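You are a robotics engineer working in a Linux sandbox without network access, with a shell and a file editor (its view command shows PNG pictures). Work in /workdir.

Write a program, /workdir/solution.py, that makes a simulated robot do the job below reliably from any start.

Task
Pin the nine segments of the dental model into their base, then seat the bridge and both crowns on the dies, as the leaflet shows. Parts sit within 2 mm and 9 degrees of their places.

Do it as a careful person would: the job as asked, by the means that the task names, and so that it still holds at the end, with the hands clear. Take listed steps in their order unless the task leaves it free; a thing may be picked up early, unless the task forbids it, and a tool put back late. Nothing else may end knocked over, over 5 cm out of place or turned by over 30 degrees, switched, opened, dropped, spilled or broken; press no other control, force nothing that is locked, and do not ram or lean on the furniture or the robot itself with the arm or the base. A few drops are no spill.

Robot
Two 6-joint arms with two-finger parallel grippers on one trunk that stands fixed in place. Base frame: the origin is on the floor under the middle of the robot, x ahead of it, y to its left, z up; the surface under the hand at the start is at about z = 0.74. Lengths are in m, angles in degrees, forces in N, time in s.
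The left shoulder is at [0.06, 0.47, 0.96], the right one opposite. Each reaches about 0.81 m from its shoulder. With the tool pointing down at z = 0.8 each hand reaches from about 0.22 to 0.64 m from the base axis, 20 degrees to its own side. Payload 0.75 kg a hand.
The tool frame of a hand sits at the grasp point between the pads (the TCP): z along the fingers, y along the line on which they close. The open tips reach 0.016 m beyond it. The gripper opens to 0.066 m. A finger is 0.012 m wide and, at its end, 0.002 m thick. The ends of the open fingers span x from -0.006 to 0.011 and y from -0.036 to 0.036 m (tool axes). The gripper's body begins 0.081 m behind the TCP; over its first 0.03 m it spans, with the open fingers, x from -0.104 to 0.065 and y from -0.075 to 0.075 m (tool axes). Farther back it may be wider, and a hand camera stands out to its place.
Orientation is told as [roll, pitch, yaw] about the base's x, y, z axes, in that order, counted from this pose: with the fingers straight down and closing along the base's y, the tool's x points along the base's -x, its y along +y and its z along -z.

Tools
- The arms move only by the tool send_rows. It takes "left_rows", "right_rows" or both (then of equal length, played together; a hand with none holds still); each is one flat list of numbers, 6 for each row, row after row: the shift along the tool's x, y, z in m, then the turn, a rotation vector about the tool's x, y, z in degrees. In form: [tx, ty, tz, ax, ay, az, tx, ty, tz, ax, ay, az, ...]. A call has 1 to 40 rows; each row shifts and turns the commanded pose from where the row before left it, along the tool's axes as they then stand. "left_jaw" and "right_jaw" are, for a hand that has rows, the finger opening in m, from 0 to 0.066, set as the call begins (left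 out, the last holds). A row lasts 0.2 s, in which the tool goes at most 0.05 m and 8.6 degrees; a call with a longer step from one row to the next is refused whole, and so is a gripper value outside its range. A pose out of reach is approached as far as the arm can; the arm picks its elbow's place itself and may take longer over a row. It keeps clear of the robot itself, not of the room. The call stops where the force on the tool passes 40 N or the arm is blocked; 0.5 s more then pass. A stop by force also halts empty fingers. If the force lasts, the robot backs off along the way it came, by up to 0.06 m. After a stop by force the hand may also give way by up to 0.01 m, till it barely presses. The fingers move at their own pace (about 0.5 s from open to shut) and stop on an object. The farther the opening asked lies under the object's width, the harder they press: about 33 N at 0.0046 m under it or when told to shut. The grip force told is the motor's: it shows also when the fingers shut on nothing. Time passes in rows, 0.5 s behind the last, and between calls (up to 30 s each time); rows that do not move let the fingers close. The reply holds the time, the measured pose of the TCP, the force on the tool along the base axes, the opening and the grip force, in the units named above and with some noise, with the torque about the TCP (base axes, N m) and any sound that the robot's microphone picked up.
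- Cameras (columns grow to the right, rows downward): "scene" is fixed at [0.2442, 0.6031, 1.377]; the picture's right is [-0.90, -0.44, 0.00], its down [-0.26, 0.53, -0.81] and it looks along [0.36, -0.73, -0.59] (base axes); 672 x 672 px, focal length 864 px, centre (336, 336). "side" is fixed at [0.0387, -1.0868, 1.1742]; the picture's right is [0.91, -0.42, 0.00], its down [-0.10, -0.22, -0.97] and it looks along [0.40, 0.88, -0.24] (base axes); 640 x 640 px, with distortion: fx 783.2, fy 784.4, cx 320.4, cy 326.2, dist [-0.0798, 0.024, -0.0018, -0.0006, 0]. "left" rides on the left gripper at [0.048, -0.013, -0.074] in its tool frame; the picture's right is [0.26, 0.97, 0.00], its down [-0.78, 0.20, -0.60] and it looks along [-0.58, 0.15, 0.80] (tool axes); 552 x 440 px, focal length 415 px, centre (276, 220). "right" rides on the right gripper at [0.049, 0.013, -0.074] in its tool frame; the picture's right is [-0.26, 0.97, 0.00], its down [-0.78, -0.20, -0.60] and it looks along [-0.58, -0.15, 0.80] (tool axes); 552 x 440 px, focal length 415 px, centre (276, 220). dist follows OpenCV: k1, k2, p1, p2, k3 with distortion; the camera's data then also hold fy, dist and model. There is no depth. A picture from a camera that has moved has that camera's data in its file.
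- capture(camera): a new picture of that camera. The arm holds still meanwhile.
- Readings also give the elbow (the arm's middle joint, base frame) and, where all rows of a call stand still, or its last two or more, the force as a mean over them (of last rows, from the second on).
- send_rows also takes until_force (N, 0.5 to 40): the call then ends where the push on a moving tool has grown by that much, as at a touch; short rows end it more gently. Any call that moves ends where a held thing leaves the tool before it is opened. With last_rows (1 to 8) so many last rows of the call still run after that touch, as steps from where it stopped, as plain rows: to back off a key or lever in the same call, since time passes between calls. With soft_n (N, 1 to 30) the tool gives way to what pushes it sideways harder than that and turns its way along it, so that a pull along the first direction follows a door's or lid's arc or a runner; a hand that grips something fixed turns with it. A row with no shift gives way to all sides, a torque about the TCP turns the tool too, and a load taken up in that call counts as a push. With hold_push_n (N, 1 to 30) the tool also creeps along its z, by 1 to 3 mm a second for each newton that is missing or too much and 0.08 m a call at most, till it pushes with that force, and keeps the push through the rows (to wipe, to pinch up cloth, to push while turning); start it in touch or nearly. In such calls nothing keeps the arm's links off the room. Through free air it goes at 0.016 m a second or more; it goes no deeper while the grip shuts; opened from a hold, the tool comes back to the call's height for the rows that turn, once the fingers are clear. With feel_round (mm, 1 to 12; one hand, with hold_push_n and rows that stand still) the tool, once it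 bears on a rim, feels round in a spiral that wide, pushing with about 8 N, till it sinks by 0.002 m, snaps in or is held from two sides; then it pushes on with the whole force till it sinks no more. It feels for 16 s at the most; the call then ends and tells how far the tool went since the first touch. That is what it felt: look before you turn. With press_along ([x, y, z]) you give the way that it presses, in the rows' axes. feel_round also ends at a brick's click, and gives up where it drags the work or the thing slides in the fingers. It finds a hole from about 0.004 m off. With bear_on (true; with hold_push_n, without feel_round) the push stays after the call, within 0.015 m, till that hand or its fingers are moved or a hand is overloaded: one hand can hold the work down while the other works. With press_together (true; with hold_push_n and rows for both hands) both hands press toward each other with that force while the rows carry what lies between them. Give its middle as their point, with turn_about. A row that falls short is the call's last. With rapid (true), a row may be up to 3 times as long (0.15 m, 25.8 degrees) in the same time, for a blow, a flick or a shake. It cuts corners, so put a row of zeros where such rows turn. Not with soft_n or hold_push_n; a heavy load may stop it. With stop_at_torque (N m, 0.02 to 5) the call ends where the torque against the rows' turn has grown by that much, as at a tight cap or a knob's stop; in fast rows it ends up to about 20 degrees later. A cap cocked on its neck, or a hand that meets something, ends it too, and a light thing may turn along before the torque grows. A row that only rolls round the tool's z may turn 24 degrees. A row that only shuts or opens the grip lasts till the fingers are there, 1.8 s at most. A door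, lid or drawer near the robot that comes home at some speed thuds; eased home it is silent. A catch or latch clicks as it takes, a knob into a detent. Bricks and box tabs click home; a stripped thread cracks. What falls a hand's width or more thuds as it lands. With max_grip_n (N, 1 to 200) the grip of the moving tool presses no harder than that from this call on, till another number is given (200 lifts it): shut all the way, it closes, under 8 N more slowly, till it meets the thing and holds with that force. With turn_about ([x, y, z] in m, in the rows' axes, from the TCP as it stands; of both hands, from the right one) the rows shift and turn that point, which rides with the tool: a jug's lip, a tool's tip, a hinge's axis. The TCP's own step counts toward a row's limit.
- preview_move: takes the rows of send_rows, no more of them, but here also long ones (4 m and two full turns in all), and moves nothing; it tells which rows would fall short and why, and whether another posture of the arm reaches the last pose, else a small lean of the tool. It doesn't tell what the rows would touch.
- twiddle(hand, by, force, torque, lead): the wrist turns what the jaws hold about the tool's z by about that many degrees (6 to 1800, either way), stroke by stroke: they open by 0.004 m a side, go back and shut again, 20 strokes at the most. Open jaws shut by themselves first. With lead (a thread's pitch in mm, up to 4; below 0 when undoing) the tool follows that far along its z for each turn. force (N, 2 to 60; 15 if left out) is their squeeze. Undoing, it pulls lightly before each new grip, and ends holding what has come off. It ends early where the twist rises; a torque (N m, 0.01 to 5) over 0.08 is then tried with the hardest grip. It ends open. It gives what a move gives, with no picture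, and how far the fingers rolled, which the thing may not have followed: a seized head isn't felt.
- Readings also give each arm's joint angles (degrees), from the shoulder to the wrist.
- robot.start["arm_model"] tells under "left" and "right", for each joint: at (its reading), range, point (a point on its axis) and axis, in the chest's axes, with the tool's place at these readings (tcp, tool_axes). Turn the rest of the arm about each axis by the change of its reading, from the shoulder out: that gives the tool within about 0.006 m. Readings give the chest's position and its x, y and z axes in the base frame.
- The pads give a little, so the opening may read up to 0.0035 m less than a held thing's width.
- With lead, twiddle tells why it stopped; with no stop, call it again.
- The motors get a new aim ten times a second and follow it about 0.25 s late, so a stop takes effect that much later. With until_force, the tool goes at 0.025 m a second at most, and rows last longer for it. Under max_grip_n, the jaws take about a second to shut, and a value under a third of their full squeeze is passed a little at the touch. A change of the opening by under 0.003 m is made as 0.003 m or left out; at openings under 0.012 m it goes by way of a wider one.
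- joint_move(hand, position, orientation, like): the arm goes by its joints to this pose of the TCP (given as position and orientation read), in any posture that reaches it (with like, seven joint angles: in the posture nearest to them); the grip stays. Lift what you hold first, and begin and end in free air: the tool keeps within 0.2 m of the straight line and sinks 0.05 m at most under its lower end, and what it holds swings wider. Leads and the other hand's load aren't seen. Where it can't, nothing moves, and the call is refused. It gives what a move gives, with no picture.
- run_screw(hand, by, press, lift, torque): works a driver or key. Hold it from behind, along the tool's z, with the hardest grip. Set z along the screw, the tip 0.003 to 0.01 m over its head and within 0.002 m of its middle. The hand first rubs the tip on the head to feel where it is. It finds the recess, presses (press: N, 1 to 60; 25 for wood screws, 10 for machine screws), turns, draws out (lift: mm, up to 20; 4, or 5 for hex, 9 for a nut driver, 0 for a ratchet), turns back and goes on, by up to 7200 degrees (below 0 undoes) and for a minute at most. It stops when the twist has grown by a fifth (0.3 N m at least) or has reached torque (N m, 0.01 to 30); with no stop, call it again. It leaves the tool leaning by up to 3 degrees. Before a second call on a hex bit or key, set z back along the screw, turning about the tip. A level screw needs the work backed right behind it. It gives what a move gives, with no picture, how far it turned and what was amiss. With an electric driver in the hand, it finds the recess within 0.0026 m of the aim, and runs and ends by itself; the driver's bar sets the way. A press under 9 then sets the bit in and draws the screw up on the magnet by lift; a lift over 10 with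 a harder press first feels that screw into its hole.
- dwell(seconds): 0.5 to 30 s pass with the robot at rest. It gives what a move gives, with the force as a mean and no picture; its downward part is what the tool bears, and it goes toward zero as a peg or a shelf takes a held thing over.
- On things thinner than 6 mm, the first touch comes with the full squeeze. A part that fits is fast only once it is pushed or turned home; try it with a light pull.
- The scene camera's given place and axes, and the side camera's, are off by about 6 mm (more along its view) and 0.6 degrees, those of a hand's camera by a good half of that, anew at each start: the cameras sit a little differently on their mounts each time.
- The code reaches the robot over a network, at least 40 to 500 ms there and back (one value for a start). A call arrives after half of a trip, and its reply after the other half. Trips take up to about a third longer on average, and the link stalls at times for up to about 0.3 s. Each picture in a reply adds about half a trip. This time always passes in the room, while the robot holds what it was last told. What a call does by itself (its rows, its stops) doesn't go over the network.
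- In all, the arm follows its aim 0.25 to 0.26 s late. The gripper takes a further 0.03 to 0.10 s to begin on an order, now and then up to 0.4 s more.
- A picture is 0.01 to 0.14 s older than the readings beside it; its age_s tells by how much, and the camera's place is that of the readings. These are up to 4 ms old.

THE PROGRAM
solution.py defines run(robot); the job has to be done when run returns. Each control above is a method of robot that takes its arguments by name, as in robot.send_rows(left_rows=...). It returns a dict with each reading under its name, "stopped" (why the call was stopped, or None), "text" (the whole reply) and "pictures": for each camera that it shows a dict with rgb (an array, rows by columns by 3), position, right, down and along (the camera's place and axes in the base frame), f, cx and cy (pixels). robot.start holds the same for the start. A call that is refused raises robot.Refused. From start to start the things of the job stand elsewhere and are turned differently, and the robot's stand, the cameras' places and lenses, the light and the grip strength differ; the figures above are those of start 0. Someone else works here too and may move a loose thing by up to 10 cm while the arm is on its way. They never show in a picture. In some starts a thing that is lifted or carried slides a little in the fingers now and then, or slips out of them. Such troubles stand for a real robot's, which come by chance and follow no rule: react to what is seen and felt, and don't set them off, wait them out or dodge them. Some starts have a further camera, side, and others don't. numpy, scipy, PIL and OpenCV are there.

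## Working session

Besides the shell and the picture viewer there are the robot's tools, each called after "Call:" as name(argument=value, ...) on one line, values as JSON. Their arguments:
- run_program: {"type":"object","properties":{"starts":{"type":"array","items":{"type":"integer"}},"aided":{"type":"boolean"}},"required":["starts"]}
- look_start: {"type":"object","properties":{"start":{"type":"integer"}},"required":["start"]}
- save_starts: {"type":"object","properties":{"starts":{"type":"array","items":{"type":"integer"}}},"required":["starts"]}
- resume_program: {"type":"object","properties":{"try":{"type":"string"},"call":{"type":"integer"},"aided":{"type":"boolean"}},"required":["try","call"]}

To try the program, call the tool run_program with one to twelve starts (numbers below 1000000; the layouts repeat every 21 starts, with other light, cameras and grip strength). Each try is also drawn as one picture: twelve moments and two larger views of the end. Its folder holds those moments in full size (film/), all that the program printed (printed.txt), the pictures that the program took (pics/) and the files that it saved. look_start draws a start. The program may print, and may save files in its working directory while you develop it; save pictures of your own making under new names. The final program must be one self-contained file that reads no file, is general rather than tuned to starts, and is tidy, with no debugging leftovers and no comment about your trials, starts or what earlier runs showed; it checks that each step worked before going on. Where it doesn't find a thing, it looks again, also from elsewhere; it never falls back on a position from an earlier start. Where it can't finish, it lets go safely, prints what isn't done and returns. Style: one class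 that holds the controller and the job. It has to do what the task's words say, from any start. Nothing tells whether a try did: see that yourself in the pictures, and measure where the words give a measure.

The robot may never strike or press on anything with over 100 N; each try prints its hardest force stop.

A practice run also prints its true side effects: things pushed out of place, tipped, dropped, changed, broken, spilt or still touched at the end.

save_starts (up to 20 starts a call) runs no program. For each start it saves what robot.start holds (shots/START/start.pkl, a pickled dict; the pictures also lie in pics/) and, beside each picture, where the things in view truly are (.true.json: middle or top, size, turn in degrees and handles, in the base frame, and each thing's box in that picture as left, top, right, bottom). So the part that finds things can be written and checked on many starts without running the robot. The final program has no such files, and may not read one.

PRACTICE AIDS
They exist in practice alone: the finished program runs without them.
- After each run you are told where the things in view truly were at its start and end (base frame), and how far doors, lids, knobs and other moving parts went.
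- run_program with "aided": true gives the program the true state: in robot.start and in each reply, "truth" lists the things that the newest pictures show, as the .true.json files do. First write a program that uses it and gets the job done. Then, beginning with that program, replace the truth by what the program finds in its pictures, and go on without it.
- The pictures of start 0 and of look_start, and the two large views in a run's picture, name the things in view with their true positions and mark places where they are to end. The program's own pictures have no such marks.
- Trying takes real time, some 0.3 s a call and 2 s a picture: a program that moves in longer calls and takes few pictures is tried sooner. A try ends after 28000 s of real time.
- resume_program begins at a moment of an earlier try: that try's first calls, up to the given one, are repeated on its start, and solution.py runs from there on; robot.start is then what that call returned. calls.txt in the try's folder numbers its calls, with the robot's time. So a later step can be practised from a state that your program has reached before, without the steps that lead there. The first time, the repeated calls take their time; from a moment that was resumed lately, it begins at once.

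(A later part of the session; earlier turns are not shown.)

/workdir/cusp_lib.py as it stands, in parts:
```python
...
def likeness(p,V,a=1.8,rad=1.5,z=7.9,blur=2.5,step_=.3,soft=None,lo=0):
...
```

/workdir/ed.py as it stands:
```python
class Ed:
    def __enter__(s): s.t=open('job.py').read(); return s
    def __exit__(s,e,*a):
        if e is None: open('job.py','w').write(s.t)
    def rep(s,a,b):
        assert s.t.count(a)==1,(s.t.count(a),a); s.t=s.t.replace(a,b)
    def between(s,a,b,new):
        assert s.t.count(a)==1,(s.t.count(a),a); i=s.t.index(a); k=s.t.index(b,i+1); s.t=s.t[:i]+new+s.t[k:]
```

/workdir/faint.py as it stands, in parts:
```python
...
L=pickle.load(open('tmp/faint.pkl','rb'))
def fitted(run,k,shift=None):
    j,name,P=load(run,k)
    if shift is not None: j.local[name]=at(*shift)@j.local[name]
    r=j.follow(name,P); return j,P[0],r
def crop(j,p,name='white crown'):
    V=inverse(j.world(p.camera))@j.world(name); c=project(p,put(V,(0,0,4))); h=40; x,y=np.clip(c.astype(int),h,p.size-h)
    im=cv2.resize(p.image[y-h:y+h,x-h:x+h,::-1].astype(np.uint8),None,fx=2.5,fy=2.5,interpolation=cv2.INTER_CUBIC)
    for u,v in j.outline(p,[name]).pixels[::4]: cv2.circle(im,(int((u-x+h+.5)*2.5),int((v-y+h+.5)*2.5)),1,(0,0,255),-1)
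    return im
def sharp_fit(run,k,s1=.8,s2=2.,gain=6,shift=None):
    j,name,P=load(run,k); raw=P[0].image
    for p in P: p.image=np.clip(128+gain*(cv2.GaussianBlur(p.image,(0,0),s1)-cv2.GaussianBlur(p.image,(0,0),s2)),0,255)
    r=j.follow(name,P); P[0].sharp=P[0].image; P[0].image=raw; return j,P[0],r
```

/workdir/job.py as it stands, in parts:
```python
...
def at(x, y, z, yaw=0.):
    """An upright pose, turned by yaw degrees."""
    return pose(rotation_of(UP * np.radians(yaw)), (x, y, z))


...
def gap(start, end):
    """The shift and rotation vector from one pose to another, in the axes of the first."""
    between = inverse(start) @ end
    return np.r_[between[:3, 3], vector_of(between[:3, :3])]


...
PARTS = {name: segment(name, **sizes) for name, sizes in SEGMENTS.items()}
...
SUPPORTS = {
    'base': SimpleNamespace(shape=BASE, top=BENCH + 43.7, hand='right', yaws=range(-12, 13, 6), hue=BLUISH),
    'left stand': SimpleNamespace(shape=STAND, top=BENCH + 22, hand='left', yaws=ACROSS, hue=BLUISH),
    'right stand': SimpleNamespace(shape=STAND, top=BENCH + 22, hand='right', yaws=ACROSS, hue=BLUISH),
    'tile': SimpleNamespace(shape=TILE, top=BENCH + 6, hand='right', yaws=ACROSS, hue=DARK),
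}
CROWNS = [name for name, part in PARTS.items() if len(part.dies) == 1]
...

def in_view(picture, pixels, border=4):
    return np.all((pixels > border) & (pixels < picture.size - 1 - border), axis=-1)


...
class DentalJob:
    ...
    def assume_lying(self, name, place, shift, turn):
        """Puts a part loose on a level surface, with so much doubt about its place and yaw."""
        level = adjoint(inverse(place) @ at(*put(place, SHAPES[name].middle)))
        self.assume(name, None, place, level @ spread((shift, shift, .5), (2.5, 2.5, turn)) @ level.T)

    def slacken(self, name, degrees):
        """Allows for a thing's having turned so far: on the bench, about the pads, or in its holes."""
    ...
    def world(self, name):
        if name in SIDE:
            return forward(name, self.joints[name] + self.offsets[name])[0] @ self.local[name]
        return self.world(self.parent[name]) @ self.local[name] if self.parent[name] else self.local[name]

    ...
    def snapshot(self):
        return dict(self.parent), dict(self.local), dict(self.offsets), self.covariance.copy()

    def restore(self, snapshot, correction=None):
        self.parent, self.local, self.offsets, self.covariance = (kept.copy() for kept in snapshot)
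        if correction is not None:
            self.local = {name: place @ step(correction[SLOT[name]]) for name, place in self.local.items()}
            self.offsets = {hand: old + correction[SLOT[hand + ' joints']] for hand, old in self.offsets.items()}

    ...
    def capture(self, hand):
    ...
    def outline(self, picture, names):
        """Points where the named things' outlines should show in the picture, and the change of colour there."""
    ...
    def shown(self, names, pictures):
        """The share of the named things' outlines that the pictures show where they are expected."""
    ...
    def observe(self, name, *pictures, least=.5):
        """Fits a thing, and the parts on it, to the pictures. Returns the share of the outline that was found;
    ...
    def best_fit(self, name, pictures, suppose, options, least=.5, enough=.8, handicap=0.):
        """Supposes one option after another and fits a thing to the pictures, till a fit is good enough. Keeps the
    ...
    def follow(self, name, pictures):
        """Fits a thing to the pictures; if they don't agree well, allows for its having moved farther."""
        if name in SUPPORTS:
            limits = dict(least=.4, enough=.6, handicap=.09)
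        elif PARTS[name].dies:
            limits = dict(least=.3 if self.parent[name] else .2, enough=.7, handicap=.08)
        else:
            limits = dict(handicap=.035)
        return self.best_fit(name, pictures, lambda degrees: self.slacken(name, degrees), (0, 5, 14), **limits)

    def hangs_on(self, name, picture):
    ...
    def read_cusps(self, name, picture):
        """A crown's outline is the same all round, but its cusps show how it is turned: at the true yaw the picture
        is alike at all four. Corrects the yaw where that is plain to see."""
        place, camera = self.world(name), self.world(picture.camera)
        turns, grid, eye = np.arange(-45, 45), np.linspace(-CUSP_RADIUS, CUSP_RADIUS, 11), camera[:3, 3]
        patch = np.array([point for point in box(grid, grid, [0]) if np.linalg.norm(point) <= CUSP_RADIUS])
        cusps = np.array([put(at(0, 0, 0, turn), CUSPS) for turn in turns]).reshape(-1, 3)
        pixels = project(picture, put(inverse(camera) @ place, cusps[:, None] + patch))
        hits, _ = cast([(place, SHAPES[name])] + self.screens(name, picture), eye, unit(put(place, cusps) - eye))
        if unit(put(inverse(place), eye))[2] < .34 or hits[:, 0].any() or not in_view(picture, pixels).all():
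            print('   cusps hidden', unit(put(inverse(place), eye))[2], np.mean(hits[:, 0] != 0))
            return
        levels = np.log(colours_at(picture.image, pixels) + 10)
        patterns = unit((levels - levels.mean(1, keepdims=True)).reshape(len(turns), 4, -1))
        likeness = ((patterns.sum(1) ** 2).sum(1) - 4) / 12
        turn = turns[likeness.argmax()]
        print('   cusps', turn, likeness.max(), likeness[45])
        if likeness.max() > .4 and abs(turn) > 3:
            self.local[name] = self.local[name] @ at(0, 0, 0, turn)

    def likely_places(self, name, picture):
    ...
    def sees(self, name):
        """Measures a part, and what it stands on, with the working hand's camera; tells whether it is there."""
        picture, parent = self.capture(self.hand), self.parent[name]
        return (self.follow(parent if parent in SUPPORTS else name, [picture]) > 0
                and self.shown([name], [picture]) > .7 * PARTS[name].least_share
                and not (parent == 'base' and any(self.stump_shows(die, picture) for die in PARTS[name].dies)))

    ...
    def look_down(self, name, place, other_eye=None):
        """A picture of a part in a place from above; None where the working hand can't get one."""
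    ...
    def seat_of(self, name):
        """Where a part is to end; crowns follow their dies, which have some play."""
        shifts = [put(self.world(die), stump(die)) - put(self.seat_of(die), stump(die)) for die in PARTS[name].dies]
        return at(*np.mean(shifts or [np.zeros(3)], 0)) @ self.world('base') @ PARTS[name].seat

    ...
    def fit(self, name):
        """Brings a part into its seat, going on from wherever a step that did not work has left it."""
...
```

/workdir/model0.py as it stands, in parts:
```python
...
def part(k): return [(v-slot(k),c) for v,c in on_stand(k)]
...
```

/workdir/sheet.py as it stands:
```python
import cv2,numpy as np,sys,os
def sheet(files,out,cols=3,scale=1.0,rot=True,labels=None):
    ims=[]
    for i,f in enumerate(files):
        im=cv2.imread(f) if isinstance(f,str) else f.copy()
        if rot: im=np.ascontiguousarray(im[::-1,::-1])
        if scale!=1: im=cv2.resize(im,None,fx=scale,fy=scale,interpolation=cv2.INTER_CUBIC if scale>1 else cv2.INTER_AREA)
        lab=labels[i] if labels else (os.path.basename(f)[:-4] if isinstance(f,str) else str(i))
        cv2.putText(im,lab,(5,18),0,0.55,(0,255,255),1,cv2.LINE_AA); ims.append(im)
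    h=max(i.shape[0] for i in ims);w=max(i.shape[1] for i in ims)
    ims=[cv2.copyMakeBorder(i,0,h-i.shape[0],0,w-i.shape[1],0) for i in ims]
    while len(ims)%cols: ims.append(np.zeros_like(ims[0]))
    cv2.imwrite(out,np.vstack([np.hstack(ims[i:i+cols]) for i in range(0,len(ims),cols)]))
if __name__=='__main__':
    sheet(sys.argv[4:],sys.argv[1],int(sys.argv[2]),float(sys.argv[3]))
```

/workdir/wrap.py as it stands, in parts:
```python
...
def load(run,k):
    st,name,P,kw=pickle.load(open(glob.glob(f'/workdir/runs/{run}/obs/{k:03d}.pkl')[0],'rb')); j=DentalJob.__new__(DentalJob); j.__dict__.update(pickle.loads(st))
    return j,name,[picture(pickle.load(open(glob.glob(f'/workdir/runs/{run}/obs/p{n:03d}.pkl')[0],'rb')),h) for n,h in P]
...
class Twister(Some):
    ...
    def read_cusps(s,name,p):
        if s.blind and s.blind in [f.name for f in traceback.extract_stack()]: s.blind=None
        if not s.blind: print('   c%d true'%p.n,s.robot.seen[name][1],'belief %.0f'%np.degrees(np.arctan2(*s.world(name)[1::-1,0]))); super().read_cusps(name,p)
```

```bash
cd /workdir && sed -n 1460,1924p job.py; cat faint.py
```

```text
        """Looks at a spot from two sides and tells whether a part lies near it. Tries all its rests and yaws."""
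        self.hand = min(SIDE, key=lambda side: np.linalg.norm(spot - shoulder(side)))
        self.assume_lying(name, at(*spot - 5 * UP) @ rests(name)[0], 30, 30)
        picture = self.look_down(name, self.world(name))
        if not picture:
            return False
        points, numbers = self.bench_map(spot[:2] - 80, spot[:2] + 80)
        odd = cv2.GaussianBlur(np.nan_to_num(self.oddness(name, picture, points, numbers)).clip(0), (0, 0), 3)
        distances = np.linalg.norm(points - spot, axis=2)
        spot = points.reshape(-1, 3)[np.argmax(odd * (distances < radius) - 1e-6 * distances)]
        kinds = {round(rest[2, 2]): rest for rest in rests(name)}.values() if name in CROWNS else rests(name)
        places = [at(*spot - 5 * UP, yaw) @ rest for rest in kinds for yaw in range(0, 360, 24)]
        merits, places = self.try_places(name, picture, places, 4, 9)
        if merits.max() < 0:
            return False
        if name not in self.lifted:
            # What someone has only pushed aside is likely to stand as it did.
            merits += [10 * (np.linalg.norm(gap(last, place)[3:]) < .3) for place in places]
        best = [i for i in np.argsort(-merits) if merits[i] >= np.sort(merits.reshape(-1, 15)[i // 15])[-2]]
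        picture = self.look_down(name, places[best[0]], self.world(picture.camera)[:3, 3]) or picture
        more_merits, places = self.try_places(name, picture, places[best], 3, 3)
        merits = merits[best] + more_merits
        place = places[merits.argmax()]
        if name in CROWNS:
            # Till its cusps are seen, a crown that doesn't stand as it did is thought to lie the handiest way.
            turned = [place @ at(0, 0, 0, turn) for turn in range(0, 360, 30)]
            place = (pose(last[:3, :3], place[:3, 3]) if min(place[2, 2], last[2, 2]) > .9
                     else min(turned, key=lambda each: self.plan_grip(name, each).cost))
        self.assume_lying(name, place, 1.5, 2)
        return merits.max() > 0 and self.observe(name, picture, least=.2 if PARTS[name].dies else .6) > 0

    def near_spots(self, name):
        """Looks all round its slot for a part that stands free, and may have been pushed aside."""
        part = PARTS[name]
        slot = self.world(part.support) @ part.slot
        points = self.bench_map(slot[:2, 3] - 108, slot[:2, 3] + 109)[0][::6, ::6].reshape(-1, 3)
        places = [pose(slot[:3, :3], point - 5 * UP) for point in points if np.linalg.norm(point - slot[:3, 3]) < 110]
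        for turn in (-20, 40):
            azimuth = bearing(part.hand, slot[:3, 3]) + turn
            self.travel(part.hand, self.looking_at(part.hand, slot[:3, 3], azimuth, -11, 260, low=0), 66)
            merits, fits = self.try_places(name, self.capture(part.hand), places, 4, 4)
            yield put(fits[merits.argmax()], 5 * UP)

    def odd_spots(self, name):
        """Looks all over the bench for what may be a lost part. Pictures of parts on the leaflet show at other spots
        from each lookout, so most lookouts have to agree."""
        points, numbers = self.bench_map((NEAR_EDGE, -620), (740, 560))
        views = []
        for hand in SIDE:
            for number in (*range(1, len(LOOKOUTS)), 0):
                self.travel(hand, self.lookout(hand, number), 66)
                views.append(self.oddness(name, self.capture(hand), points, numbers))
        count = np.isfinite(views).sum(0)
        distances = np.min([np.linalg.norm((points - shoulder(hand))[..., :2], axis=2) for hand in SIDE], 0)
        by_leaflet = (points[..., 0] > FAR_EDGE + 45) & (np.abs(points[..., 1]) < 350)
        odd = np.take_along_axis(np.sort(views, 0), count[None] // 3, 0)[0]
        odd = np.pad(np.where((distances < ARM_SPAN) & (count > 1) & ~by_leaflet, odd, 0)[6:-6, 6:-6], 6)
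        for _ in range(5):
            spot = points.reshape(-1, 3)[odd.argmax()]
            print('   odd', spot, odd.max())
            if odd.max() > .02:
                yield spot
            odd[np.linalg.norm(points - spot, axis=2) < 40] = 0

    def locate(self, name):
        """Finds a part and takes a near look at it: where it was last, in its slot, in its seat, or lying about."""
        part, last = PARTS[name], self.world(name)
        middle = put(last, part.shape.middle)
        if self.stands_there(name) if self.parent[name] else self.lies_there(name, middle, 50, last):
            return
        for support, place in ((part.support, part.slot), ('base', part.seat)):
            self.assume(name, support, place, IN_SLOT)
            if support != 'base':
                self.find(support)
            if self.stands_there(name):
                return
        spots = chain(self.near_spots(name) if part.dies else (), self.odd_spots(name))
        if not any(self.lies_there(name, spot, 8 if part.dies else 30, last) for spot in spots):
            self.assume(name, part.support, part.slot, IN_SLOT)
            self.mishaps += 3
            raise Trouble(f'the {name} is nowhere to be seen')

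    def turn_support(self, name):
        """Takes a support across its width and slides it to a handier place."""
        hand, start = SUPPORTS[name].hand, self.world(name)
        place, handle = self.plan_turn(name)
        self.travel(hand, raised(start @ handle, 45), 66)
        if not self.follow(name, [self.capture(hand)]):
            raise Trouble(f'the {name} is not where it was')
        start = self.world(name)
        for height in (20, 5, 0):
            self.move(hand, raised(start @ handle, height), learn=True)
        self.turn_joints(hand, np.zeros(6))
        self.shut(hand, FIRM)
        if abs(self.opening(hand) - SUPPORT_WIDTH) < 5:
            self.turned.add(name)
            self.assume(name, None, place, spread((4, 4, .5), (.1, .1, 3)))
            for share in (.25, .5, .75, 1):
                self.move(hand, start @ step(gap(start, place) * share) @ handle)
        self.set_jaws(hand, 66)
        self.lift(hand, 45)

    def close_on(self, name, grip):
        """Brings the open fingers to a part and shuts them on it."""
        hand, opening, meeting = self.hand, self.open_width(name, grip), self.parent[name] in SIDE
        up = self.world(name)[:3, 2] if meeting else UP

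        def over(height):
            return at(*height * up) @ self.world(name) @ grip.tool
        self.travel(hand, over(16), opening, meeting)
        self.look_at_part(name)
        way = self.way_up(hand, over(0), put(over(0), NIB), 7 * up)
        self.stroke(hand, over(4), way)
        self.look_at_part(name)
        extra, allowance = 0., np.zeros(3)
        for _ in range(7):
            for _ in range(5):
                if self.stroke(hand, at(*allowance) @ over(extra), way) < .75:
                    break
            self.turn_joints(hand, np.zeros(6))
            self.look_at_part(name)
            miss = put(self.world(hand), NIB) - put(over(extra), NIB)
            print('   grip miss', miss)
            if np.linalg.norm(miss) < 1.3 and abs(miss @ up) < .7 and abs(miss @ over(0)[:3, 1]) < .9:
                self.shut(hand, GENTLE)
                print('   width', self.opening(hand), grip.width, 0)
                if EMPTY < self.opening(hand) < grip.width + .9:
                    return
                # Jaws that stay too wide have caught something under the hold.
                extra += .5 * (self.opening(hand) > EMPTY)
                self.set_jaws(hand, opening)
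                self.slacken(name, 2)
            allowance = np.clip(allowance - .5 * miss, -1, 1)
        raise Trouble(f'the fingers get no hold on the {name}')

    def take(self, name):
        """Picks a part up that has just been looked at."""
        support = self.parent[name]
        if name in CROWNS:
            self.read_cusps(name, self.capture(self.hand))
        plan = self.plan_grip(name) if support == PARTS[name].support else self.plan_pick(name)
        print('   cost', plan.cost)
        if plan.cost > AWKWARD and support == PARTS[name].support and support not in self.turned:
            self.turn_support(support)
            self.locate(name)
            plan = self.plan_grip(name)
        if plan.grip is None:
            plan = self.plan_pick(name)
        print('   plan', plan.hand, plan.cost, rest_of(name, self.world(name)), plan.grip.width, *[[np.degrees(np.arctan2(T[1, 2], T[0, 2])).round(), np.degrees(np.arccos(-T[2, 2]) * -np.sign(T[2, 0])).round()] for T in (self.world(name) @ plan.grip.tool, self.seat_of(name) @ plan.grip.tool)])
        self.grasp(name, plan.hand, plan.grip)

    def grasp(self, name, hand, grip):
        """Shuts a hand on a part and lifts it off what carries it; if that is the other hand, it lets go."""
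        self.hand, carrier, part = hand, self.parent[name], PARTS[name]
        self.close_on(name, grip)
        self.lifted.add(name)
        self.hand_over(name, hand)
        self.loosen(name, spread(.6, .3))
        self.slacken(name, 3)
        start = self.world(hand)
        if carrier in SIDE:
            self.set_jaws(carrier, self.opening(carrier) + 12)
            self.move(hand, self.world(name) @ at(0, 0, 25) @ inverse(self.local[name]))
            self.swing(carrier, self.world(carrier) @ at(0, 0, -80))
        else:
            self.lift(hand, 30)
        self.shut(hand, FIRM)
        picture = self.capture(hand)
        if carrier == part.support and part.pins and self.hangs_on(name, picture):
            for height in (10, 1):
                self.move(hand, raised(start, height))
            self.assume(name, carrier, part.slot, IN_SLOT)
            self.slacken(carrier, 10)
            raise Trouble(f'the {name} sticks in its stand')
        if self.opening(hand) < EMPTY or not self.follow(name, [picture]):
            raise Trouble(f'the {name} is not in the hand')
        if name in CROWNS:
            self.read_cusps(name, picture)

    def pass_over(self, name, taker):
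        """Holds a part out for the other hand to take."""
        hand, other = self.hand, OTHER[self.hand]
        place = self.plan_meeting(name, {hand: inverse(self.local[name]), other: taker.tool})
        print('   meet', place[:3, 3], [np.degrees(self.joints_for(h, place @ T)).round() for h, T in ((hand, inverse(self.local[name])), (other, taker.tool))])
        self.travel(other, place @ at(0, 0, 20) @ taker.tool @ at(0, 0, -80), self.open_width(name, taker))
        self.travel(hand, place @ inverse(self.local[name]) @ at(0, 0, -60))
        self.travel(hand, place @ inverse(self.local[name]), meeting=True)
        self.shut(hand, GENTLE)
        if not self.follow(name, [self.capture(other), self.capture(hand)]):
            raise Trouble(f'the {name} is not in the hand')
        self.grasp(name, other, taker)

    def grip_on(self, name):
        """The grip in which a part is held."""
        return SimpleNamespace(cost=0., tool=inverse(self.local[name]), width=self.opening(self.hand) + PAD_GIVE)

    def carry_on(self, name, stuck):
        """Does the best next thing with a held part: sets it, passes it to the other hand, or lays it down."""
        grip, points, seat = self.grip_on(name), self.obstacles(name), self.seat_of(name)
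        setting = steepness(grip) + self.reaching(self.hand, grip, seat) + self.crowding(name, grip, points)
        passing, taker = taker_for(grip, self.takers(name, OTHER[self.hand], points) if setting > AWKWARD else [])
        print('   carry', setting, passing)
        if stuck or min(setting, passing) > 1.5 * HOPELESS:
            self.lay_down(name)
        elif passing + PASSING < setting:
            self.pass_over(name, taker)
        else:
            self.set_down(name)

    def lay_down(self, name):
        """Lets a held part go just over the bench."""
        hand, plan = self.hand, self.plan_lay(name, [(self.hand, self.grip_on(name))])
        print('   lay', plan.cost, rest_of(name, plan.rest), put(plan.rest, SHAPES[name].middle), np.degrees(np.arccos(-plan.tool[2, 2]) * -np.sign(plan.tool[2, 0])))
        self.travel(hand, raised(plan.tool, 20))
        for height in (8, 0):
            self.move(hand, raised(plan.tool, height), learn=True)
        self.assume_lying(name, plan.rest, 10, 20)
        self.set_jaws(hand, plan.grip.width + 14)
        self.lift(hand, 45)

    def seat_of(self, name):
        """Where a part is to end; crowns follow their dies, which have some play."""
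        shifts = [put(self.world(die), stump(die)) - put(self.seat_of(die), stump(die)) for die in PARTS[name].dies]
        return at(*np.mean(shifts or [np.zeros(3)], 0)) @ self.world('base') @ PARTS[name].seat

    def look_at_seat(self, name, degrees):
        """Measures a part and the base with both cameras. Returns the part's twist from its seat."""
        pictures = [self.capture(hand) for hand in (self.hand, OTHER[self.hand])]
        self.slacken(name, degrees)
        for picture in pictures[::-1]:
            self.observe('base', picture)
        if not self.follow(name, pictures):
            raise Trouble(f'the {name} is not to be seen at its seat')
        if name in CROWNS:
            self.read_cusps(name, pictures[0])
        twist = gap(self.seat_of(name), self.world(name))
        print('   at seat', twist[:3], np.degrees(twist[3:]))
        return twist

    def misturn(self, name):
        """By how many degrees a crown is turned from its place; other parts are lined up by their two feet."""
        return np.degrees(gap(self.seat_of(name), self.world(name))[5]) * (name in CROWNS)

    def away(self, name):
        """The direction in which a part's seat is free."""
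        return self.seat_of(name)[:3, 0] * PARTS[name].free_side

    def tool_over_seat(self, name, height, aside=0.):
        """The tool pose that holds a part over its seat, so far away from the segment before it."""
        return at(*(height * UP + aside * self.away(name))) @ self.seat_of(name) @ inverse(self.local[name])

    def feet_errors(self, name):
        """How far a held part's pins or mouths are from the middles of what takes them."""
        part = PARTS[name]
        return put(self.world(name), part.feet) - put(raised(self.seat_of(name), part.depth), part.feet)

    def slant(self, name):
        """Where a held part goes for each mm that it sinks by the shoulder alone, and that joint's turn for it."""
        rate = self.rates(self.hand, put(self.world(name), PARTS[name].feet[0]))[:3, 1]
        return rate / -rate[2], -1 / rate[2]

    def aim(self, name, nudge):
        """Strokes down to just over the seat till the part would go in by the shoulder alone; tells if it would."""
        part, hand = PARTS[name], self.hand
        mouth = put(self.seat_of(name), part.feet.mean(0) + part.depth * UP)
        way = self.way_up(hand, self.tool_over_seat(name, part.depth), mouth, STROKE * (UP + DRIFT * self.away(name)))
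        margin, looked = 4., False
        for count in range(24):
            slant = self.slant(name)[0]
            tool = self.tool_over_seat(name, part.depth - .5 + margin, .15 + .6 * margin)
            error = self.stroke(hand, at(*(nudge - slant * (HOVER + .5))) @ tool, way)
            if not margin and (not looked or error > 2):
                self.look_at_seat(name, 2)
                self.order(self.robot.dwell, seconds=.5)
                looked = True
            errors = self.feet_errors(name)
            height = errors[0, 2]
            misses = np.linalg.norm((errors + slant * (height + .5) - nudge - .15 * self.away(name))[:, :2], axis=1)
            print('   aim', margin, (errors + slant * (height + .5) - nudge).ravel()[:2], misses, 'height %.1f' % height)
            centred = misses[0] < .4 + .01 * count and misses.max() < .6 + .01 * count
            if not margin and height < 3 and centred and abs(self.misturn(name)) < 4:
                return True
            margin = min(error, 4) * (error > 1.5)
        return False

    def enter(self, name):
        """Lowers an aimed part by the shoulder alone, a path that is known exactly; tells whether it went in."""
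        for _ in range(3):
            height = self.feet_errors(name)[0, 2]
            self.turn_joints(self.hand, np.eye(6)[1] * self.slant(name)[1] * (height + 2.5))
            now = self.feet_errors(name)[0, 2]
            print('   enter', self.feet_errors(name).ravel())
            if now < -1.3 or height - now < .3 and now < .2:
                break
        self.look_at_seat(name, 2)
        return self.feet_errors(name)[0, 2] < -1

    def sink(self, name):
        """Lowers an entered part as far as the fingers have room; tells whether it is deep enough to be let go."""
        part, hand = PARTS[name], self.hand
        room = release_height(self.tool_over_seat(name, 0), self.opening(hand) + PAD_GIVE, cloud(self.things(), 2))
        lowest = np.clip(room, .3 * part.depth, .5 * part.depth)
        print('   room', room)
        for _ in range(3):
            twist = gap(self.seat_of(name), self.world(name))
            if twist[2] < lowest + 1:
                break
            held = put(self.world(hand), NIB)
            shift = put(self.tool_over_seat(name, lowest), NIB) - held
            rates = self.rates(hand, held)[:3, 1:3]
            self.turn_joints(hand, np.r_[0, np.linalg.lstsq(rates, shift, rcond=None)[0], 0, 0, 0])
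            if twist[2] - self.look_at_seat(name, 2)[2] < .4:
                break
        twist = gap(self.seat_of(name), self.world(name))
        straight = np.degrees(np.linalg.norm(twist[3:])) < 10 and abs(self.misturn(name)) < 6
        return straight and twist[2] < .68 * part.depth

    def watch(self, name, tool):
        """Brings the free hand to where it sees a part's seat past the other; tells whether that had to make way."""
        eye = put(tool, self.local[self.hand + ' camera'][:3, 3])
        view = self.plan_view(OTHER[self.hand], name, raised(self.seat_of(name), 2), (5, 18, 30), eye, tool)
        return self.travel(OTHER[self.hand], view, 66)

    def set_down(self, name):
        """Puts a held part into its seat and lets it go."""
        part, hand = PARTS[name], self.hand
        low, high = self.tool_over_seat(name, 2), self.tool_over_seat(name, part.depth + 22, 5)
        self.watch(name, low)
        for _ in range(3):
            if not (self.travel(hand, high) and self.watch(name, low)):
                break
        for attempt in range(8):
            self.look_at_seat(name, 3)
            nudge = .4 * (attempt > 1) * np.array([np.cos(2.4 * attempt), np.sin(2.4 * attempt), 0])
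            if self.aim(name, nudge) and self.enter(name) and self.sink(name):
                break
            height = gap(self.seat_of(name), self.world(name))[2]
            if height < part.depth - 2:
                self.move(hand, raised(self.world(hand), part.depth + 2 - height))
            self.move(hand, at(*(18 * UP + 4 * self.away(name))) @ self.world(hand))
        else:
            raise Trouble(f'the {name} does not go in')
        print('   free', gap(self.seat_of(name), self.world(name))[2])
        self.hand_over(name, 'base')
        self.set_jaws(hand, loosened(self.opening(hand) + PAD_GIVE))
        self.lift(hand, 30)
        self.set_jaws(hand, 40)

    def is_seated(self, name):
        """Has the watching hand look where a part that was let go over its seat has come to rest."""
        part, last = PARTS[name], self.local[name]
        home, pictures = part.seat @ at(0, 0, 0, self.misturn(name)), [self.capture(OTHER[self.hand])]
        self.assume(name, 'base', home, spread(3, 5))
        self.observe('base', *pictures)
        guesses = [(home, spread((.4, .4, .6), 1.5)), (last, spread((1, 1, 3), 4 * part.give)),
                   (last, spread(3, 12 * part.give))]
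        limits = dict(least=.25, enough=.6, handicap=.25) if part.dies else dict(handicap=.07)
        if (not self.best_fit(name, pictures, lambda guess: self.assume(name, 'base', *guess), guesses, **limits)
                or any(self.stump_shows(die, *pictures) for die in part.dies)):
            raise Trouble(f'the {name} is not to be seen at its seat')
        if name in CROWNS:
            picture = self.capture(self.hand)
            if self.observe('base', picture):
                self.read_cusps(name, picture)
        twist = gap(self.seat_of(name), self.world(name))
        print('   SEATED', name, twist[:3], np.degrees(twist[3:]))
        return np.linalg.norm([*twist[:2], max(twist[2], 0)]) < 1.6 and np.degrees(np.linalg.norm(twist[3:])) < 7.5

    def press(self, name):
        """Pushes a part that stands proud home with the shut fingers."""
        hand, corners = self.hand, PARTS[name].shape.points
        top = corners[corners[:, 2] > corners[:, 2].max() - 1.5]
        top = top[np.linalg.norm(top - top.mean(0), axis=1).argmin()] if np.ptp(top[:, 0]) > 12 else top.mean(0)
        touch, home = (pose(aimed(bearing(hand, place[:3, 3]), 35), put(place, top)) @ at(*-NIB)
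                       for place in (self.world(name), self.seat_of(name)))
        self.watch(name, home)
        self.travel(hand, raised(touch, 15), 0)
        for tool in (raised(touch, 9), raised(touch, 4), raised(home, -2)):
            self.move(hand, tool)
        self.lift(hand, 35)
        self.set_jaws(hand, 40)

    def gets_home(self, name):
        """Tells whether a part at its seat is home, if need be after a push."""
        if self.is_seated(name):
            return True
        if np.hypot(*gap(self.seat_of(name), self.world(name))[:2]) > 2.5 or abs(self.misturn(name)) > 6:
            return False
        self.press(name)
        return self.is_seated(name)

    def recover(self, name):
        """Gets the hands clear after a step that did not work, and finds out whether one still holds the part."""
        part, holder = PARTS[name], self.parent[name]
        if holder in SIDE and self.opening(holder) < EMPTY:
            self.assume(name, part.support, part.slot, IN_SLOT)
        meeting = np.linalg.norm((self.world('left') - self.world('right'))[:3, 3]) < MEETING
        for hand in sorted(SIDE, key=self.held_by) if meeting else [self.hand]:
            if not self.held_by(hand):
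                self.set_jaws(hand, min(loosened(self.opening(hand) + PAD_GIVE), 66))
            if meeting:
                self.swing(hand, self.world(hand) @ at(0, 0, -45))
            elif self.lowest(hand, self.world(hand)) < CRUISE - 5:
                self.lift(hand, 30)
        if self.parent[name] in SIDE:
            self.hand, held = holder, self.local[name]
            turned = [at(*NIB) @ step(np.radians([0, 0, 0, 0, turn, 0])) @ at(*-NIB) @ held
                      for turn in (0, -20, 20, -40, 40, -60, 60)]
            self.best_fit(name, [self.capture(holder)], lambda place: self.assume(name, holder, place, spread(2, 8)),
                          turned, least=part.least_share, handicap=.03)

    def fit(self, name):
        """Brings a part into its seat, going on from wherever a step that did not work has left it."""
        self.mishaps, upsets = 0, 0
        for _ in range(16):
            try:
                if upsets:
                    self.recover(name)
                if self.parent[name] not in SIDE:
                    self.locate(name)
                    if self.parent[name] == 'base':
                        self.watch(name, self.world(self.hand))
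                        if self.gets_home(name):
                            return
                    upsets = 0
                    self.take(name)
                self.carry_on(name, stuck=upsets > 2)
                if self.parent[name] == 'base' and self.gets_home(name):
                    return
                upsets = 0
            except Trouble as trouble:
                print(f'Trying again: {trouble}.')
                self.mishaps, upsets = self.mishaps + 1, upsets + 1
                if self.mishaps > 8:
                    break
        raise Trouble(f'the {name} could not be fitted')

    def withdraw(self, hand):
        """Lays down what a hand still holds, and takes the hand clear."""
        self.hand = hand
        for name in self.held_by(hand):
            if self.opening(hand) > EMPTY:
                self.lay_down(name)
        self.travel(hand, self.lookout(hand), 66)

    def run(self):
        try:
            self.prepare()
            for name in PARTS:
                self.fit(name)
                self.assume(name, 'base', PARTS[name].seat, IN_SEAT)
                self.done.add(name)
        except Trouble as trouble:
            print(f'Giving up: {trouble}.')
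        for hand in SIDE:
            try:
                self.withdraw(hand)
            except Trouble as trouble:
                print(f'The {hand} hand is not clear: {trouble}.')
        missing = [name for name in PARTS if name not in self.done]
        print('Not done: ' + ', '.join(missing) + '.' if missing else 'All twelve parts are seated.')


def run(robot):
    DentalJob(robot).run()
from wrap import *
import job
from sheet import sheet
def make(gain=3.,span=3.,flat=0):
    def find_edges(picture, pixels, normals, tints, reach):
        steps = np.arange(-reach - 2, reach + 2.1, .5)
        faint = ~tints[:, :3].any(1, keepdims=True)
        runs, gains = faint * normals[:, ::-1] * [1, -1], 1 + (gain-1) * faint
        colours = np.mean([colours_at(picture.image, (pixels + runs * k)[:, None] + normals[:, None] * steps[:, None]) for k in np.linspace(-span,span,5)],0)
        inner, outer = (colours[:, :-4] + colours[:, 1:-3]) / 2, (colours[:, 3:-1] + colours[:, 4:]) / 2
        gates = np.clip(gains*agreement(np.log((inner + 10) / (outer + 10)), tints[:, None]) / .08, 0, 1)
        scores = gains*np.linalg.norm(inner - outer, axis=2) * gates / np.minimum(5 + (inner + outer).mean(2) / 25, 11)
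        peaks = np.pad((scores[:, 1:-1] >= scores[:, :-2]) & (scores[:, 1:-1] > scores[:, 2:]), ((0, 0), (1, 1)))
        clear = np.tanh(scores / 2.5 / gains**flat) ** 2 * peaks
        outermost = clear * np.cumprod(1 - .8 * clear[:, ::-1], 1)[:, ::-1] / (1 - .8 * clear)
        merits = np.where(tints[:, 3:] != 0, outermost, scores) * np.exp(-.5 * (steps[2:-2] / (reach + 1)) ** 2)
        best = np.clip(merits.argmax(1), 1, scores.shape[1] - 2)
        before, peak, after = (scores[np.arange(len(best)), best + i] for i in (-1, 0, 1))
        between = np.clip(.5 * (before - after) / np.minimum(before - 2 * peak + after, -1e-6), -1, 1)
        return steps[best + 2] + .5 * between, peak > 1
    return find_edges
if not os.path.exists('tmp/faint.pkl'):
    L=[]
    for d in sorted(glob.glob('runs/05[579]_*')+glob.glob('runs/06[02]_*')):
        seen=set()
        for f in sorted(glob.glob(d+'/obs/[0-9]*.pkl')):
            st,name,P,kw=pickle.load(open(f,'rb'))
            if name=='white crown' and tuple(P) not in seen:
                seen.add(tuple(P)); k=int(os.path.basename(f)[:3]); j,name,Ps=load(os.path.basename(d),k)
                if j.parent[name] is None and j.world(name)[2,3]<752: L.append((os.path.basename(d),k,np.linalg.norm((j.world(name)-j.world(Ps[0].camera))[:3,3]),j.world(name)[2,2],j.world(name)[2,3]))
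    pickle.dump(L,open('tmp/faint.pkl','wb'))
L=pickle.load(open('tmp/faint.pkl','rb'))
def fitted(run,k,shift=None):
    j,name,P=load(run,k)
    if shift is not None: j.local[name]=at(*shift)@j.local[name]
    r=j.follow(name,P); return j,P[0],r
def crop(j,p,name='white crown'):
    V=inverse(j.world(p.camera))@j.world(name); c=project(p,put(V,(0,0,4))); h=40; x,y=np.clip(c.astype(int),h,p.size-h)
    im=cv2.resize(p.image[y-h:y+h,x-h:x+h,::-1].astype(np.uint8),None,fx=2.5,fy=2.5,interpolation=cv2.INTER_CUBIC)
    for u,v in j.outline(p,[name]).pixels[::4]: cv2.circle(im,(int((u-x+h+.5)*2.5),int((v-y+h+.5)*2.5)),1,(0,0,255),-1)
    return im
def sharp_fit(run,k,s1=.8,s2=2.,gain=6,shift=None):
    j,name,P=load(run,k); raw=P[0].image
    for p in P: p.image=np.clip(128+gain*(cv2.GaussianBlur(p.image,(0,0),s1)-cv2.GaussianBlur(p.image,(0,0),s2)),0,255)
    r=j.follow(name,P); P[0].sharp=P[0].image; P[0].image=raw; return j,P[0],r
```

```bash
cd /workdir && cat > tmp/fp.py <<'E'
from faint import *
import io,contextlib
print(len(L))
rows=[]
for run,k,d,up,z in L[::2][:22]:
    out=[]
    for sh in (None,(25,0,0),(0,25,0),(-25,0,0)):
        with contextlib.redirect_stdout(io.StringIO()):
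            j,p,r0=fitted(run,k,sh); j,p,r=sharp_fit(run,k,gain=8,shift=sh)
        out.append('%.2f/%.2f(%d)'%(r0,r,j.outline(p,['white crown']).weights.sum()))
    print(run,k,'%.0f %.2f %.0f'%(d,up,z),*out)
E
timeout 550 python tmp/fp.py 2>&1 | tail -30 || true
```

```text
157
055_start103 346 189 -0.14 746 0.70/0.59(40) 0.00/0.59(40) 0.00/0.59(40) 0.70/0.59(40)
055_start103 350 110 -0.21 746 0.44/0.70(68) 0.00/0.70(68) 0.00/0.70(68) 0.00/0.70(68)
055_start103 358 193 1.00 740 0.86/0.60(36) 0.85/0.60(36) 0.86/0.60(36) 0.83/0.60(36)
055_start103 362 107 1.00 740 0.34/0.68(71) 0.00/0.68(71) 0.00/0.68(71) 0.00/0.68(71)
055_start103 366 115 1.00 740 0.42/0.56(70) 0.00/0.56(70) 0.00/0.56(70) 0.00/0.56(70)
055_start103 372 107 1.00 740 0.33/0.49(72) 0.00/0.49(72) 0.00/0.49(72) 0.00/0.49(72)
055_start103 376 114 1.00 740 0.00/0.75(70) 0.00/0.75(70) 0.00/0.75(70) 0.00/0.75(70)
055_start103 380 114 1.00 740 0.00/0.51(70) 0.00/0.51(70) 0.00/0.51(70) 0.00/0.51(70)
055_start103 384 113 1.00 740 0.25/0.58(70) 0.00/0.58(70) 0.00/0.58(70) 0.00/0.58(70)
055_start103 388 115 1.00 740 0.00/0.58(70) 0.00/0.58(70) 0.00/0.58(70) 0.00/0.58(70)
055_start103 392 114 1.00 740 0.29/0.65(70) 0.00/0.65(70) 0.00/0.65(70) 0.00/0.65(70)
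055_start103 396 115 1.00 740 0.27/0.72(70) 0.00/0.72(70) 0.00/0.72(70) 0.00/0.72(70)
057_start117 504 108 -1.00 748 0.94/0.86(107) 0.00/0.86(107) 0.30/0.86(107) 0.00/0.86(107)
057_start117 506 93 -1.00 748 0.89/0.71(115) 0.23/0.71(115) 0.21/0.71(115) 0.00/0.71(115)
057_start117 511 112 0.09 745 0.93/0.76(64) 0.00/0.76(64) 0.00/0.76(64) 0.00/0.76(64)
057_start117 513 98 0.09 745 0.70/0.44(70) 0.72/0.44(70) 0.66/0.44(70) 0.00/0.44(70)
057_start117 518 193 1.00 740 0.85/0.55(36) 0.83/0.55(36) 0.83/0.55(36) 0.83/0.55(36)
057_start117 522 193 1.00 740 0.76/0.55(38) 0.77/0.55(38) 0.77/0.55(38) 0.74/0.55(38)
057_start117 526 195 1.00 740 0.73/0.60(37) 0.75/0.60(37) 0.74/0.60(37) 0.75/0.60(37)
057_start117 530 192 1.00 740 0.90/0.41(36) 0.90/0.41(36) 0.91/0.41(36) 0.91/0.41(36)
057_start117 534 194 1.00 740 0.74/0.48(37) 0.00/0.48(37) 0.73/0.48(37) 0.74/0.48(37)
057_start117 538 99 1.00 740 0.20/0.48(77) 0.00/0.48(77) 0.00/0.48(77) 0.00/0.48(77)
```

```bash
cd /workdir && cat > tmp/fp.py <<'E'
from faint import *
import io,contextlib,copy
def detail(p,gain=8):
    q=copy.copy(p); q.image=np.clip(128+gain*(cv2.GaussianBlur(p.image,(0,0),.8)-cv2.GaussianBlur(p.image,(0,0),2)),0,255); return q
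for run,k,d,up,z in L[::5]:
    out=[]
    for sh in ((32,0,0),(0,32,0),(0,-32,0)):
        with contextlib.redirect_stdout(io.StringIO()):
            j,name,P=load(run,k); j.assume_lying(name,at(*sh)@j.world(name),1.5,2); b=j.snapshot()
            r0=j.best_fit(name,P,lambda g:j.slacken(name,g),(0,5,14),least=.01,enough=.7); j.restore(b)
            r=j.best_fit(name,[detail(p) for p in P],lambda g:j.slacken(name,g),(0,5),least=.01,enough=.7)
        out.append('%.2f/%.2f(%d)'%(r0,r,j.outline(P[0],['white crown']).weights.sum()))
    print(run,k,'%.0f %.2f %.0f'%(d,up,z),*out)
E
timeout 550 python tmp/fp.py 2>&1 | tail -34
```

```text
055_start103 346 189 -0.14 746 0.16/0.00(47) 0.00/0.00(50) 0.00/0.00(36)
055_start103 359 113 1.00 740 0.00/0.02(50) 0.00/0.04(49) 0.00/0.00(77)
055_start103 372 107 1.00 740 0.00/0.05(82) 0.00/0.22(4) 0.00/0.04(55)
055_start103 383 194 1.00 740 0.99/0.00(35) 0.99/0.00(36) 0.97/0.00(36)
055_start103 392 114 1.00 740 0.00/0.04(80) 0.00/0.00(70) 0.00/0.04(52)
057_start117 505 97 -1.00 748 0.28/0.32(102) 0.00/0.35(95) 0.11/0.26(19)
057_start117 513 98 0.09 745 0.69/0.35(14) 0.72/0.26(54) 0.73/0.24(51)
057_start117 523 107 1.00 740 0.00/0.26(77) 0.00/0.19(39) 0.00/0.00(0)
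057_start117 534 194 1.00 740 0.00/0.22(37) 0.34/0.27(35) 0.32/0.24(40)
057_start117 545 195 1.00 740 0.00/0.22(36) 0.73/0.15(35) 0.25/0.17(40)
057_start117 556 97 1.00 740 0.00/0.27(63) 0.01/0.18(38) 0.06/0.19(82)
057_start118 399 98 0.03 745 0.00/0.35(13) 0.65/0.32(73) 0.87/0.21(41)
057_start119 308 186 -0.99 748 0.95/0.03(60) 0.95/0.00(65) 0.95/0.09(55)
057_start119 316 193 1.00 740 0.75/0.00(35) 0.00/0.00(37) 0.00/0.05(29)
057_start119 327 105 1.00 740 0.20/0.13(24) 0.11/0.16(77) 0.00/0.05(45)
057_start119 369 220 -1.00 748 0.28/0.29(45) 0.48/0.41(43) 0.22/0.39(51)
057_start120 367 106 0.07 745 0.00/0.13(3) 0.52/0.00(52) 0.57/0.04(54)
057_start120 375 106 1.00 740 0.00/0.05(61) 0.02/0.05(31) 0.06/0.07(79)
059_start121 184 112 1.00 746 0.34/0.25(65) 0.13/0.49(13) 0.25/0.42(38)
059_start123 165 101 1.00 746 0.32/0.41(62) 0.28/0.86(18) 0.00/0.00(0)
059_start124 182 108 1.00 746 0.99/0.24(67) 0.05/0.69(14) 0.23/0.34(61)
060_start122 194 104 1.00 740 0.00/0.32(57) 0.17/0.30(43) 0.05/0.25(54)
060_start125 198 102 1.00 740 0.02/0.13(58) 0.20/0.28(46) 0.15/0.17(81)
060_start126 196 100 1.00 746 0.07/0.30(42) 0.10/0.20(46) 0.18/0.36(79)
062_start129 146 97 -1.00 748 0.72/0.14(15) 0.00/0.00(0) 0.19/0.30(49)
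062_start129 154 101 -1.00 748 0.00/0.30(12) 0.00/0.09(101) 0.00/0.00(0)
062_start129 159 96 -1.00 748 0.00/0.34(11) 0.19/0.32(39) 0.00/0.30(10)
062_start129 171 99 0.02 745 0.00/0.00(26) 0.00/0.13(31) 0.07/0.06(54)
062_start129 187 113 0.00 745 0.00/0.00(0) 0.00/0.00(36) 0.00/0.00(0)
062_start129 203 194 1.00 740 0.00/0.08(30) 0.79/0.00(35) 0.79/0.00(37)
062_start129 212 109 1.00 740 0.00/0.00(82) 0.00/0.32(7) 0.00/0.00(0)
062_start129 223 193 1.00 740 1.00/0.00(35) 0.98/0.00(36) 0.00/0.00(37)
```

```bash
cd /workdir && cp job.py tmp/job_062.py && cat > tmp/e.py <<'E'
from ed import Ed
with Ed() as e:
    e.rep('''def in_view(picture, pixels, border=4):''','''def fine_detail(picture):
    """The picture without its soft shades and shadows, so that faint edges stand out."""
    sharp, soft = (cv2.GaussianBlur(picture.image, (0, 0), radius) for radius in (.8, 2))
    return SimpleNamespace(**{**vars(picture), 'image': np.clip(128 + 8 * (sharp - soft), 0, 255)})


def in_view(picture, pixels, border=4):''')
    e.rep('''        if name in SUPPORTS:
            limits = dict(least=.4, enough=.6, handicap=.09)
        elif PARTS[name].dies:
            limits = dict(least=.3 if self.parent[name] else .2, enough=.7, handicap=.08)
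        else:
            limits = dict(handicap=.035)
        return self.best_fit(name, pictures, lambda degrees: self.slacken(name, degrees), (0, 5, 14), **limits)
''','''        def fit(views, **limits):
            return self.best_fit(name, views, lambda degrees: self.slacken(name, degrees), (0, 5, 14), **limits)
        if name in SUPPORTS:
            return fit(pictures, least=.4, enough=.6, handicap=.09)
        if not PARTS[name].dies:
            return fit(pictures, handicap=.035)
        return (fit(pictures, least=.3 if self.parent[name] else .45, enough=.7, handicap=.08)
                or fit([fine_detail(picture) for picture in pictures], least=.42, enough=.6, handicap=.08))
''')
    e.rep('''        is alike at all four. Corrects the yaw where that is plain to see."""''','''        is alike at all four. Corrects the yaw where that is plain to see, and tells whether it is."""''')
    e.rep('''np.mean(hits[:, 0] != 0))
            return
''','''np.mean(hits[:, 0] != 0))
            return False
''')
    e.rep('''        if likeness.max() > .4 and abs(turn) > 3:
            self.local[name] = self.local[name] @ at(0, 0, 0, turn)
''','''        plain = likeness.max() > .4
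        if plain and abs(turn) > 3:
            self.local[name] = self.local[name] @ at(0, 0, 0, turn)
        return plain
''')
    e.rep('''        return (self.follow(parent if parent in SUPPORTS else name, [picture]) > 0
                and self.shown([name], [picture]) > .7 * PARTS[name].least_share
''','''        if parent not in SUPPORTS:
            return self.follow(name, [picture]) > 0
        return (self.follow(parent, [picture]) > 0 and self.shown([name], [picture]) > .7 * PARTS[name].least_share
''')
    e.rep('''        return merits.max() > 0 and self.observe(name, picture, least=.2 if PARTS[name].dies else .6) > 0
''','''        return merits.max() > 0 and self.follow(name, [picture]) > (0 if PARTS[name].dies else .6)
''')
    e.rep('''        if name in CROWNS:
            picture = self.capture(self.hand)
            if self.observe('base', picture):
                self.read_cusps(name, picture)
        twist = gap(self.seat_of(name), self.world(name))
        print('   SEATED\'''','''        if name in CROWNS and not self.shows_cusps(name, self.capture(self.hand)):
            self.shows_cusps(name, self.look_down(name, self.world(name)))
        twist = gap(self.seat_of(name), self.world(name))
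        print('   SEATED\'''')
    e.rep('''    def is_seated(self, name):''','''    def shows_cusps(self, name, picture):
        """Reads the cusps of a crown that is on its die; tells whether they are plain to see."""
        return picture and self.observe('base', picture) and self.read_cusps(name, picture)

    def is_seated(self, name):''')
    e.rep("turned, least=part.least_share, handicap=.03)","turned, least=.55, handicap=.03)")
E
python tmp/e.py && sed -i "s/; super().read_cusps(name,p)/; return super().read_cusps(name,p)/" wrap.py && grep -n "FAIL" runs/062_start129/full.txt | head -30
```

```text
346:  o118 c428r+429l white FAIL 0.13/65 [0. 0. 0.] [0. 0. 0.] 0.3s
347:  o119 c428r+429l white FAIL 0.16/63 [0. 0. 0.] [0. 0. 0.] 0.3s
348:  o120 c428r+429l white FAIL 0.16/62 [0. 0. 0.] [0. 0. 0.] 0.3s
350:  o121 c430r white FAIL 0.22/32 [0. 0. 0.] [0. 0. 0.] 0.3s
351:  o122 c430r white FAIL 0.21/36 [0. 0. 0.] [0. 0. 0.] 0.3s
352:  o123 c430r white FAIL 0.20/38 [0. 0. 0.] [0. 0. 0.] 0.3s
353:  o124 c430r white FAIL 0.12/44 [0. 0. 0.] [0. 0. 0.] 0.3s
354:  o125 c430r white FAIL 0.17/62 [0. 0. 0.] [0. 0. 0.] 0.3s
355:  o126 c430r white FAIL 0.25/43 [0. 0. 0.] [0. 0. 0.] 0.3s
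356:  o127 c430r white FAIL 0.09/45 [0. 0. 0.] [0. 0. 0.] 0.3s
360:  o130 c435r+436l white FAIL 0.29/63 [0. 0. 0.] [0. 0. 0.] 0.4s
361:  o131 c435r+436l white FAIL 0.29/63 [0. 0. 0.] [0. 0. 0.] 0.3s
362:  o132 c435r+436l white FAIL 0.30/63 [0. 0. 0.] [0. 0. 0.] 0.4s
364:  o133 c437r white FAIL 0.18/42 [0. 0. 0.] [0. 0. 0.] 0.3s
365:  o134 c437r white FAIL 0.24/43 [0. 0. 0.] [0. 0. 0.] 0.3s
366:  o135 c437r white FAIL 0.32/41 [0. 0. 0.] [0. 0. 0.] 0.3s
368:  o137 c437r white FAIL 0.30/26 [0. 0. 0.] [0. 0. 0.] 0.2s
370:  o139 c437r white FAIL 0.15/36 [0. 0. 0.] [0. 0. 0.] 0.3s
484:  o166 c599r white FAIL 0.10/67 [0. 0. 0.] [-0.  0.  0.] 0.3s
485:  o167 c599r white FAIL 0.06/64 [0. 0. 0.] [-0.  0.  0.] 0.5s
491:  o170 c602r white FAIL 0.06/69 [0. 0. 0.] [-0. -0.  0.] 0.5s
503:  o175 c613r white FAIL 0.09/57 [0. 0. 0.] [-0. -0.  0.] 0.4s
515:  o177 c630r white FAIL 0.06/69 [0. 0. 0.] [-0. -0. -0.] 0.2s
546:  o188 c671r white FAIL 0.06/69 [0. 0. 0.] [-0. -0.  0.] 0.3s
547:  o189 c671r white FAIL 0.09/67 [0. 0. 0.] [-0. -0.  0.] 0.5s
580:  o200 c715r white FAIL 0.17/75 [0. 0. 0.] [0. 0. 0.] 0.2s
581:  o201 c715r white FAIL 0.12/76 [0. 0. 0.] [0. 0. 0.] 0.4s
582:  o202 c715r white FAIL 0.04/74 [0. 0. 0.] [0. 0. 0.] 0.4s
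591:  o204 c737r white FAIL 0.17/75 [0. 0. 0.] [0. 0. 0.] 0.2s
592:  o205 c737r white FAIL 0.10/76 [0. 0. 0.] [0. 0. 0.] 0.3s
```

```bash
cd /workdir && cat > tmp/fp2.py <<'E'
from faint import *
import io,contextlib
ims=[]
for run,k in [('062_start129',k) for k in (118,130,166,170,175,177,188,200,204)]+[('055_start103',k) for k in (362,366,376,384,392)]+[('057_start117',538)]:
    with contextlib.redirect_stdout(io.StringIO()):
        j,p,r=fitted(run,k)
    print(run,k,j.parent['white crown'],'%.2f'%r); ims.append(crop(j,p))
cv2.imwrite('tmp/a.png',np.vstack([np.hstack(ims[i:i+5]) for i in range(0,15,5)]))
E
timeout 550 python tmp/fp2.py 2>&1 | tail -34
```

```text
062_start129 118 right 0.56
062_start129 130 right 0.75
062_start129 166 None 0.57
062_start129 170 None 0.44
062_start129 175 None 0.56
062_start129 177 None 0.55
062_start129 188 None 0.73
062_start129 200 None 0.69
062_start129 204 None 0.50
055_start103 362 None 0.68
055_start103 366 None 0.45
055_start103 376 None 0.75
055_start103 384 None 0.51
055_start103 392 None 0.62
057_start117 538 None 0.64
```

View /workdir/tmp/a.png

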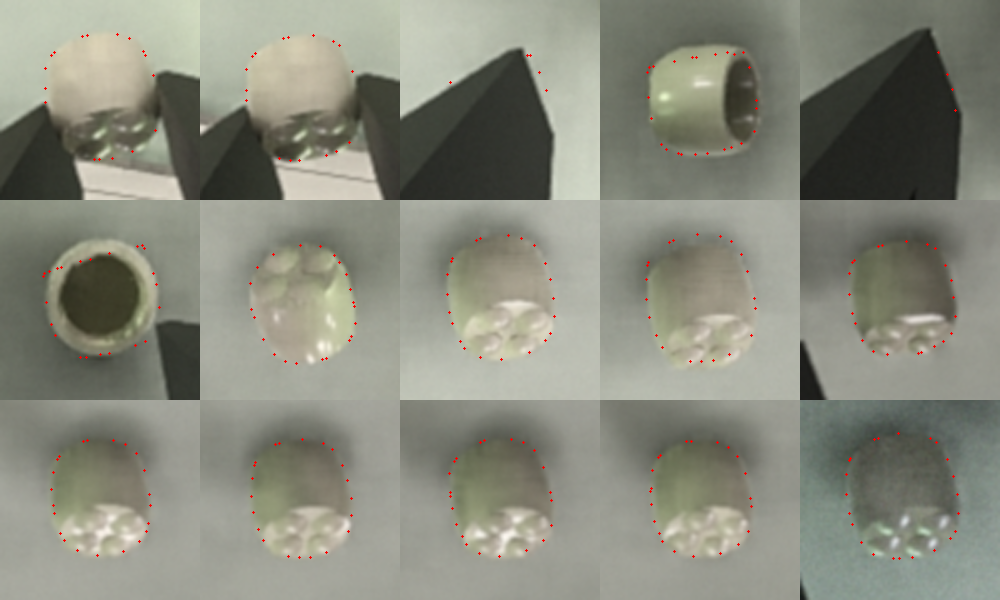

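```bash
cd /workdir && grep -n "def picture" -A4 dv.py; cat > tmp/e.py <<'E'
from ed import Ed
with Ed() as e:
    e.rep('''    """The picture without its soft shades and shadows, so that faint edges stand out."""
    sharp, soft = (cv2.GaussianBlur(picture.image, (0, 0), radius) for radius in (.8, 2))
    return SimpleNamespace(**{**vars(picture), 'image': np.clip(128 + 8 * (sharp - soft), 0, 255)})
''','''    """The picture without its soft shades and shadows. Faint edges stand out in it, but a short piece of outline
    proves less."""
    sharp, soft = (cv2.GaussianBlur(picture.image, (0, 0), radius) for radius in (.8, 2))
    return SimpleNamespace(**dict(vars(picture), image=np.clip(128 + 8 * (sharp - soft), 0, 255), least_outline=40))
''')
    e.rep("focal=shot['f'], centre=np.array([shot['cx'], shot['cy']]) - .5)","focal=shot['f'], centre=np.array([shot['cx'], shot['cy']]) - .5, least_outline=20)")
    e.rep("return found / max(total, 20)","return found / max(total, pictures[0].least_outline)")
E
python tmp/e.py
```

```text
22:def picture(shot,hand): return SimpleNamespace(hand=hand,camera=hand+' camera',image=shot['rgb'].astype(np.float32),focal=shot['f'],centre=np.array([shot['cx'],shot['cy']])-.5,size=np.array(shot['rgb'].shape[1::-1]))
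```

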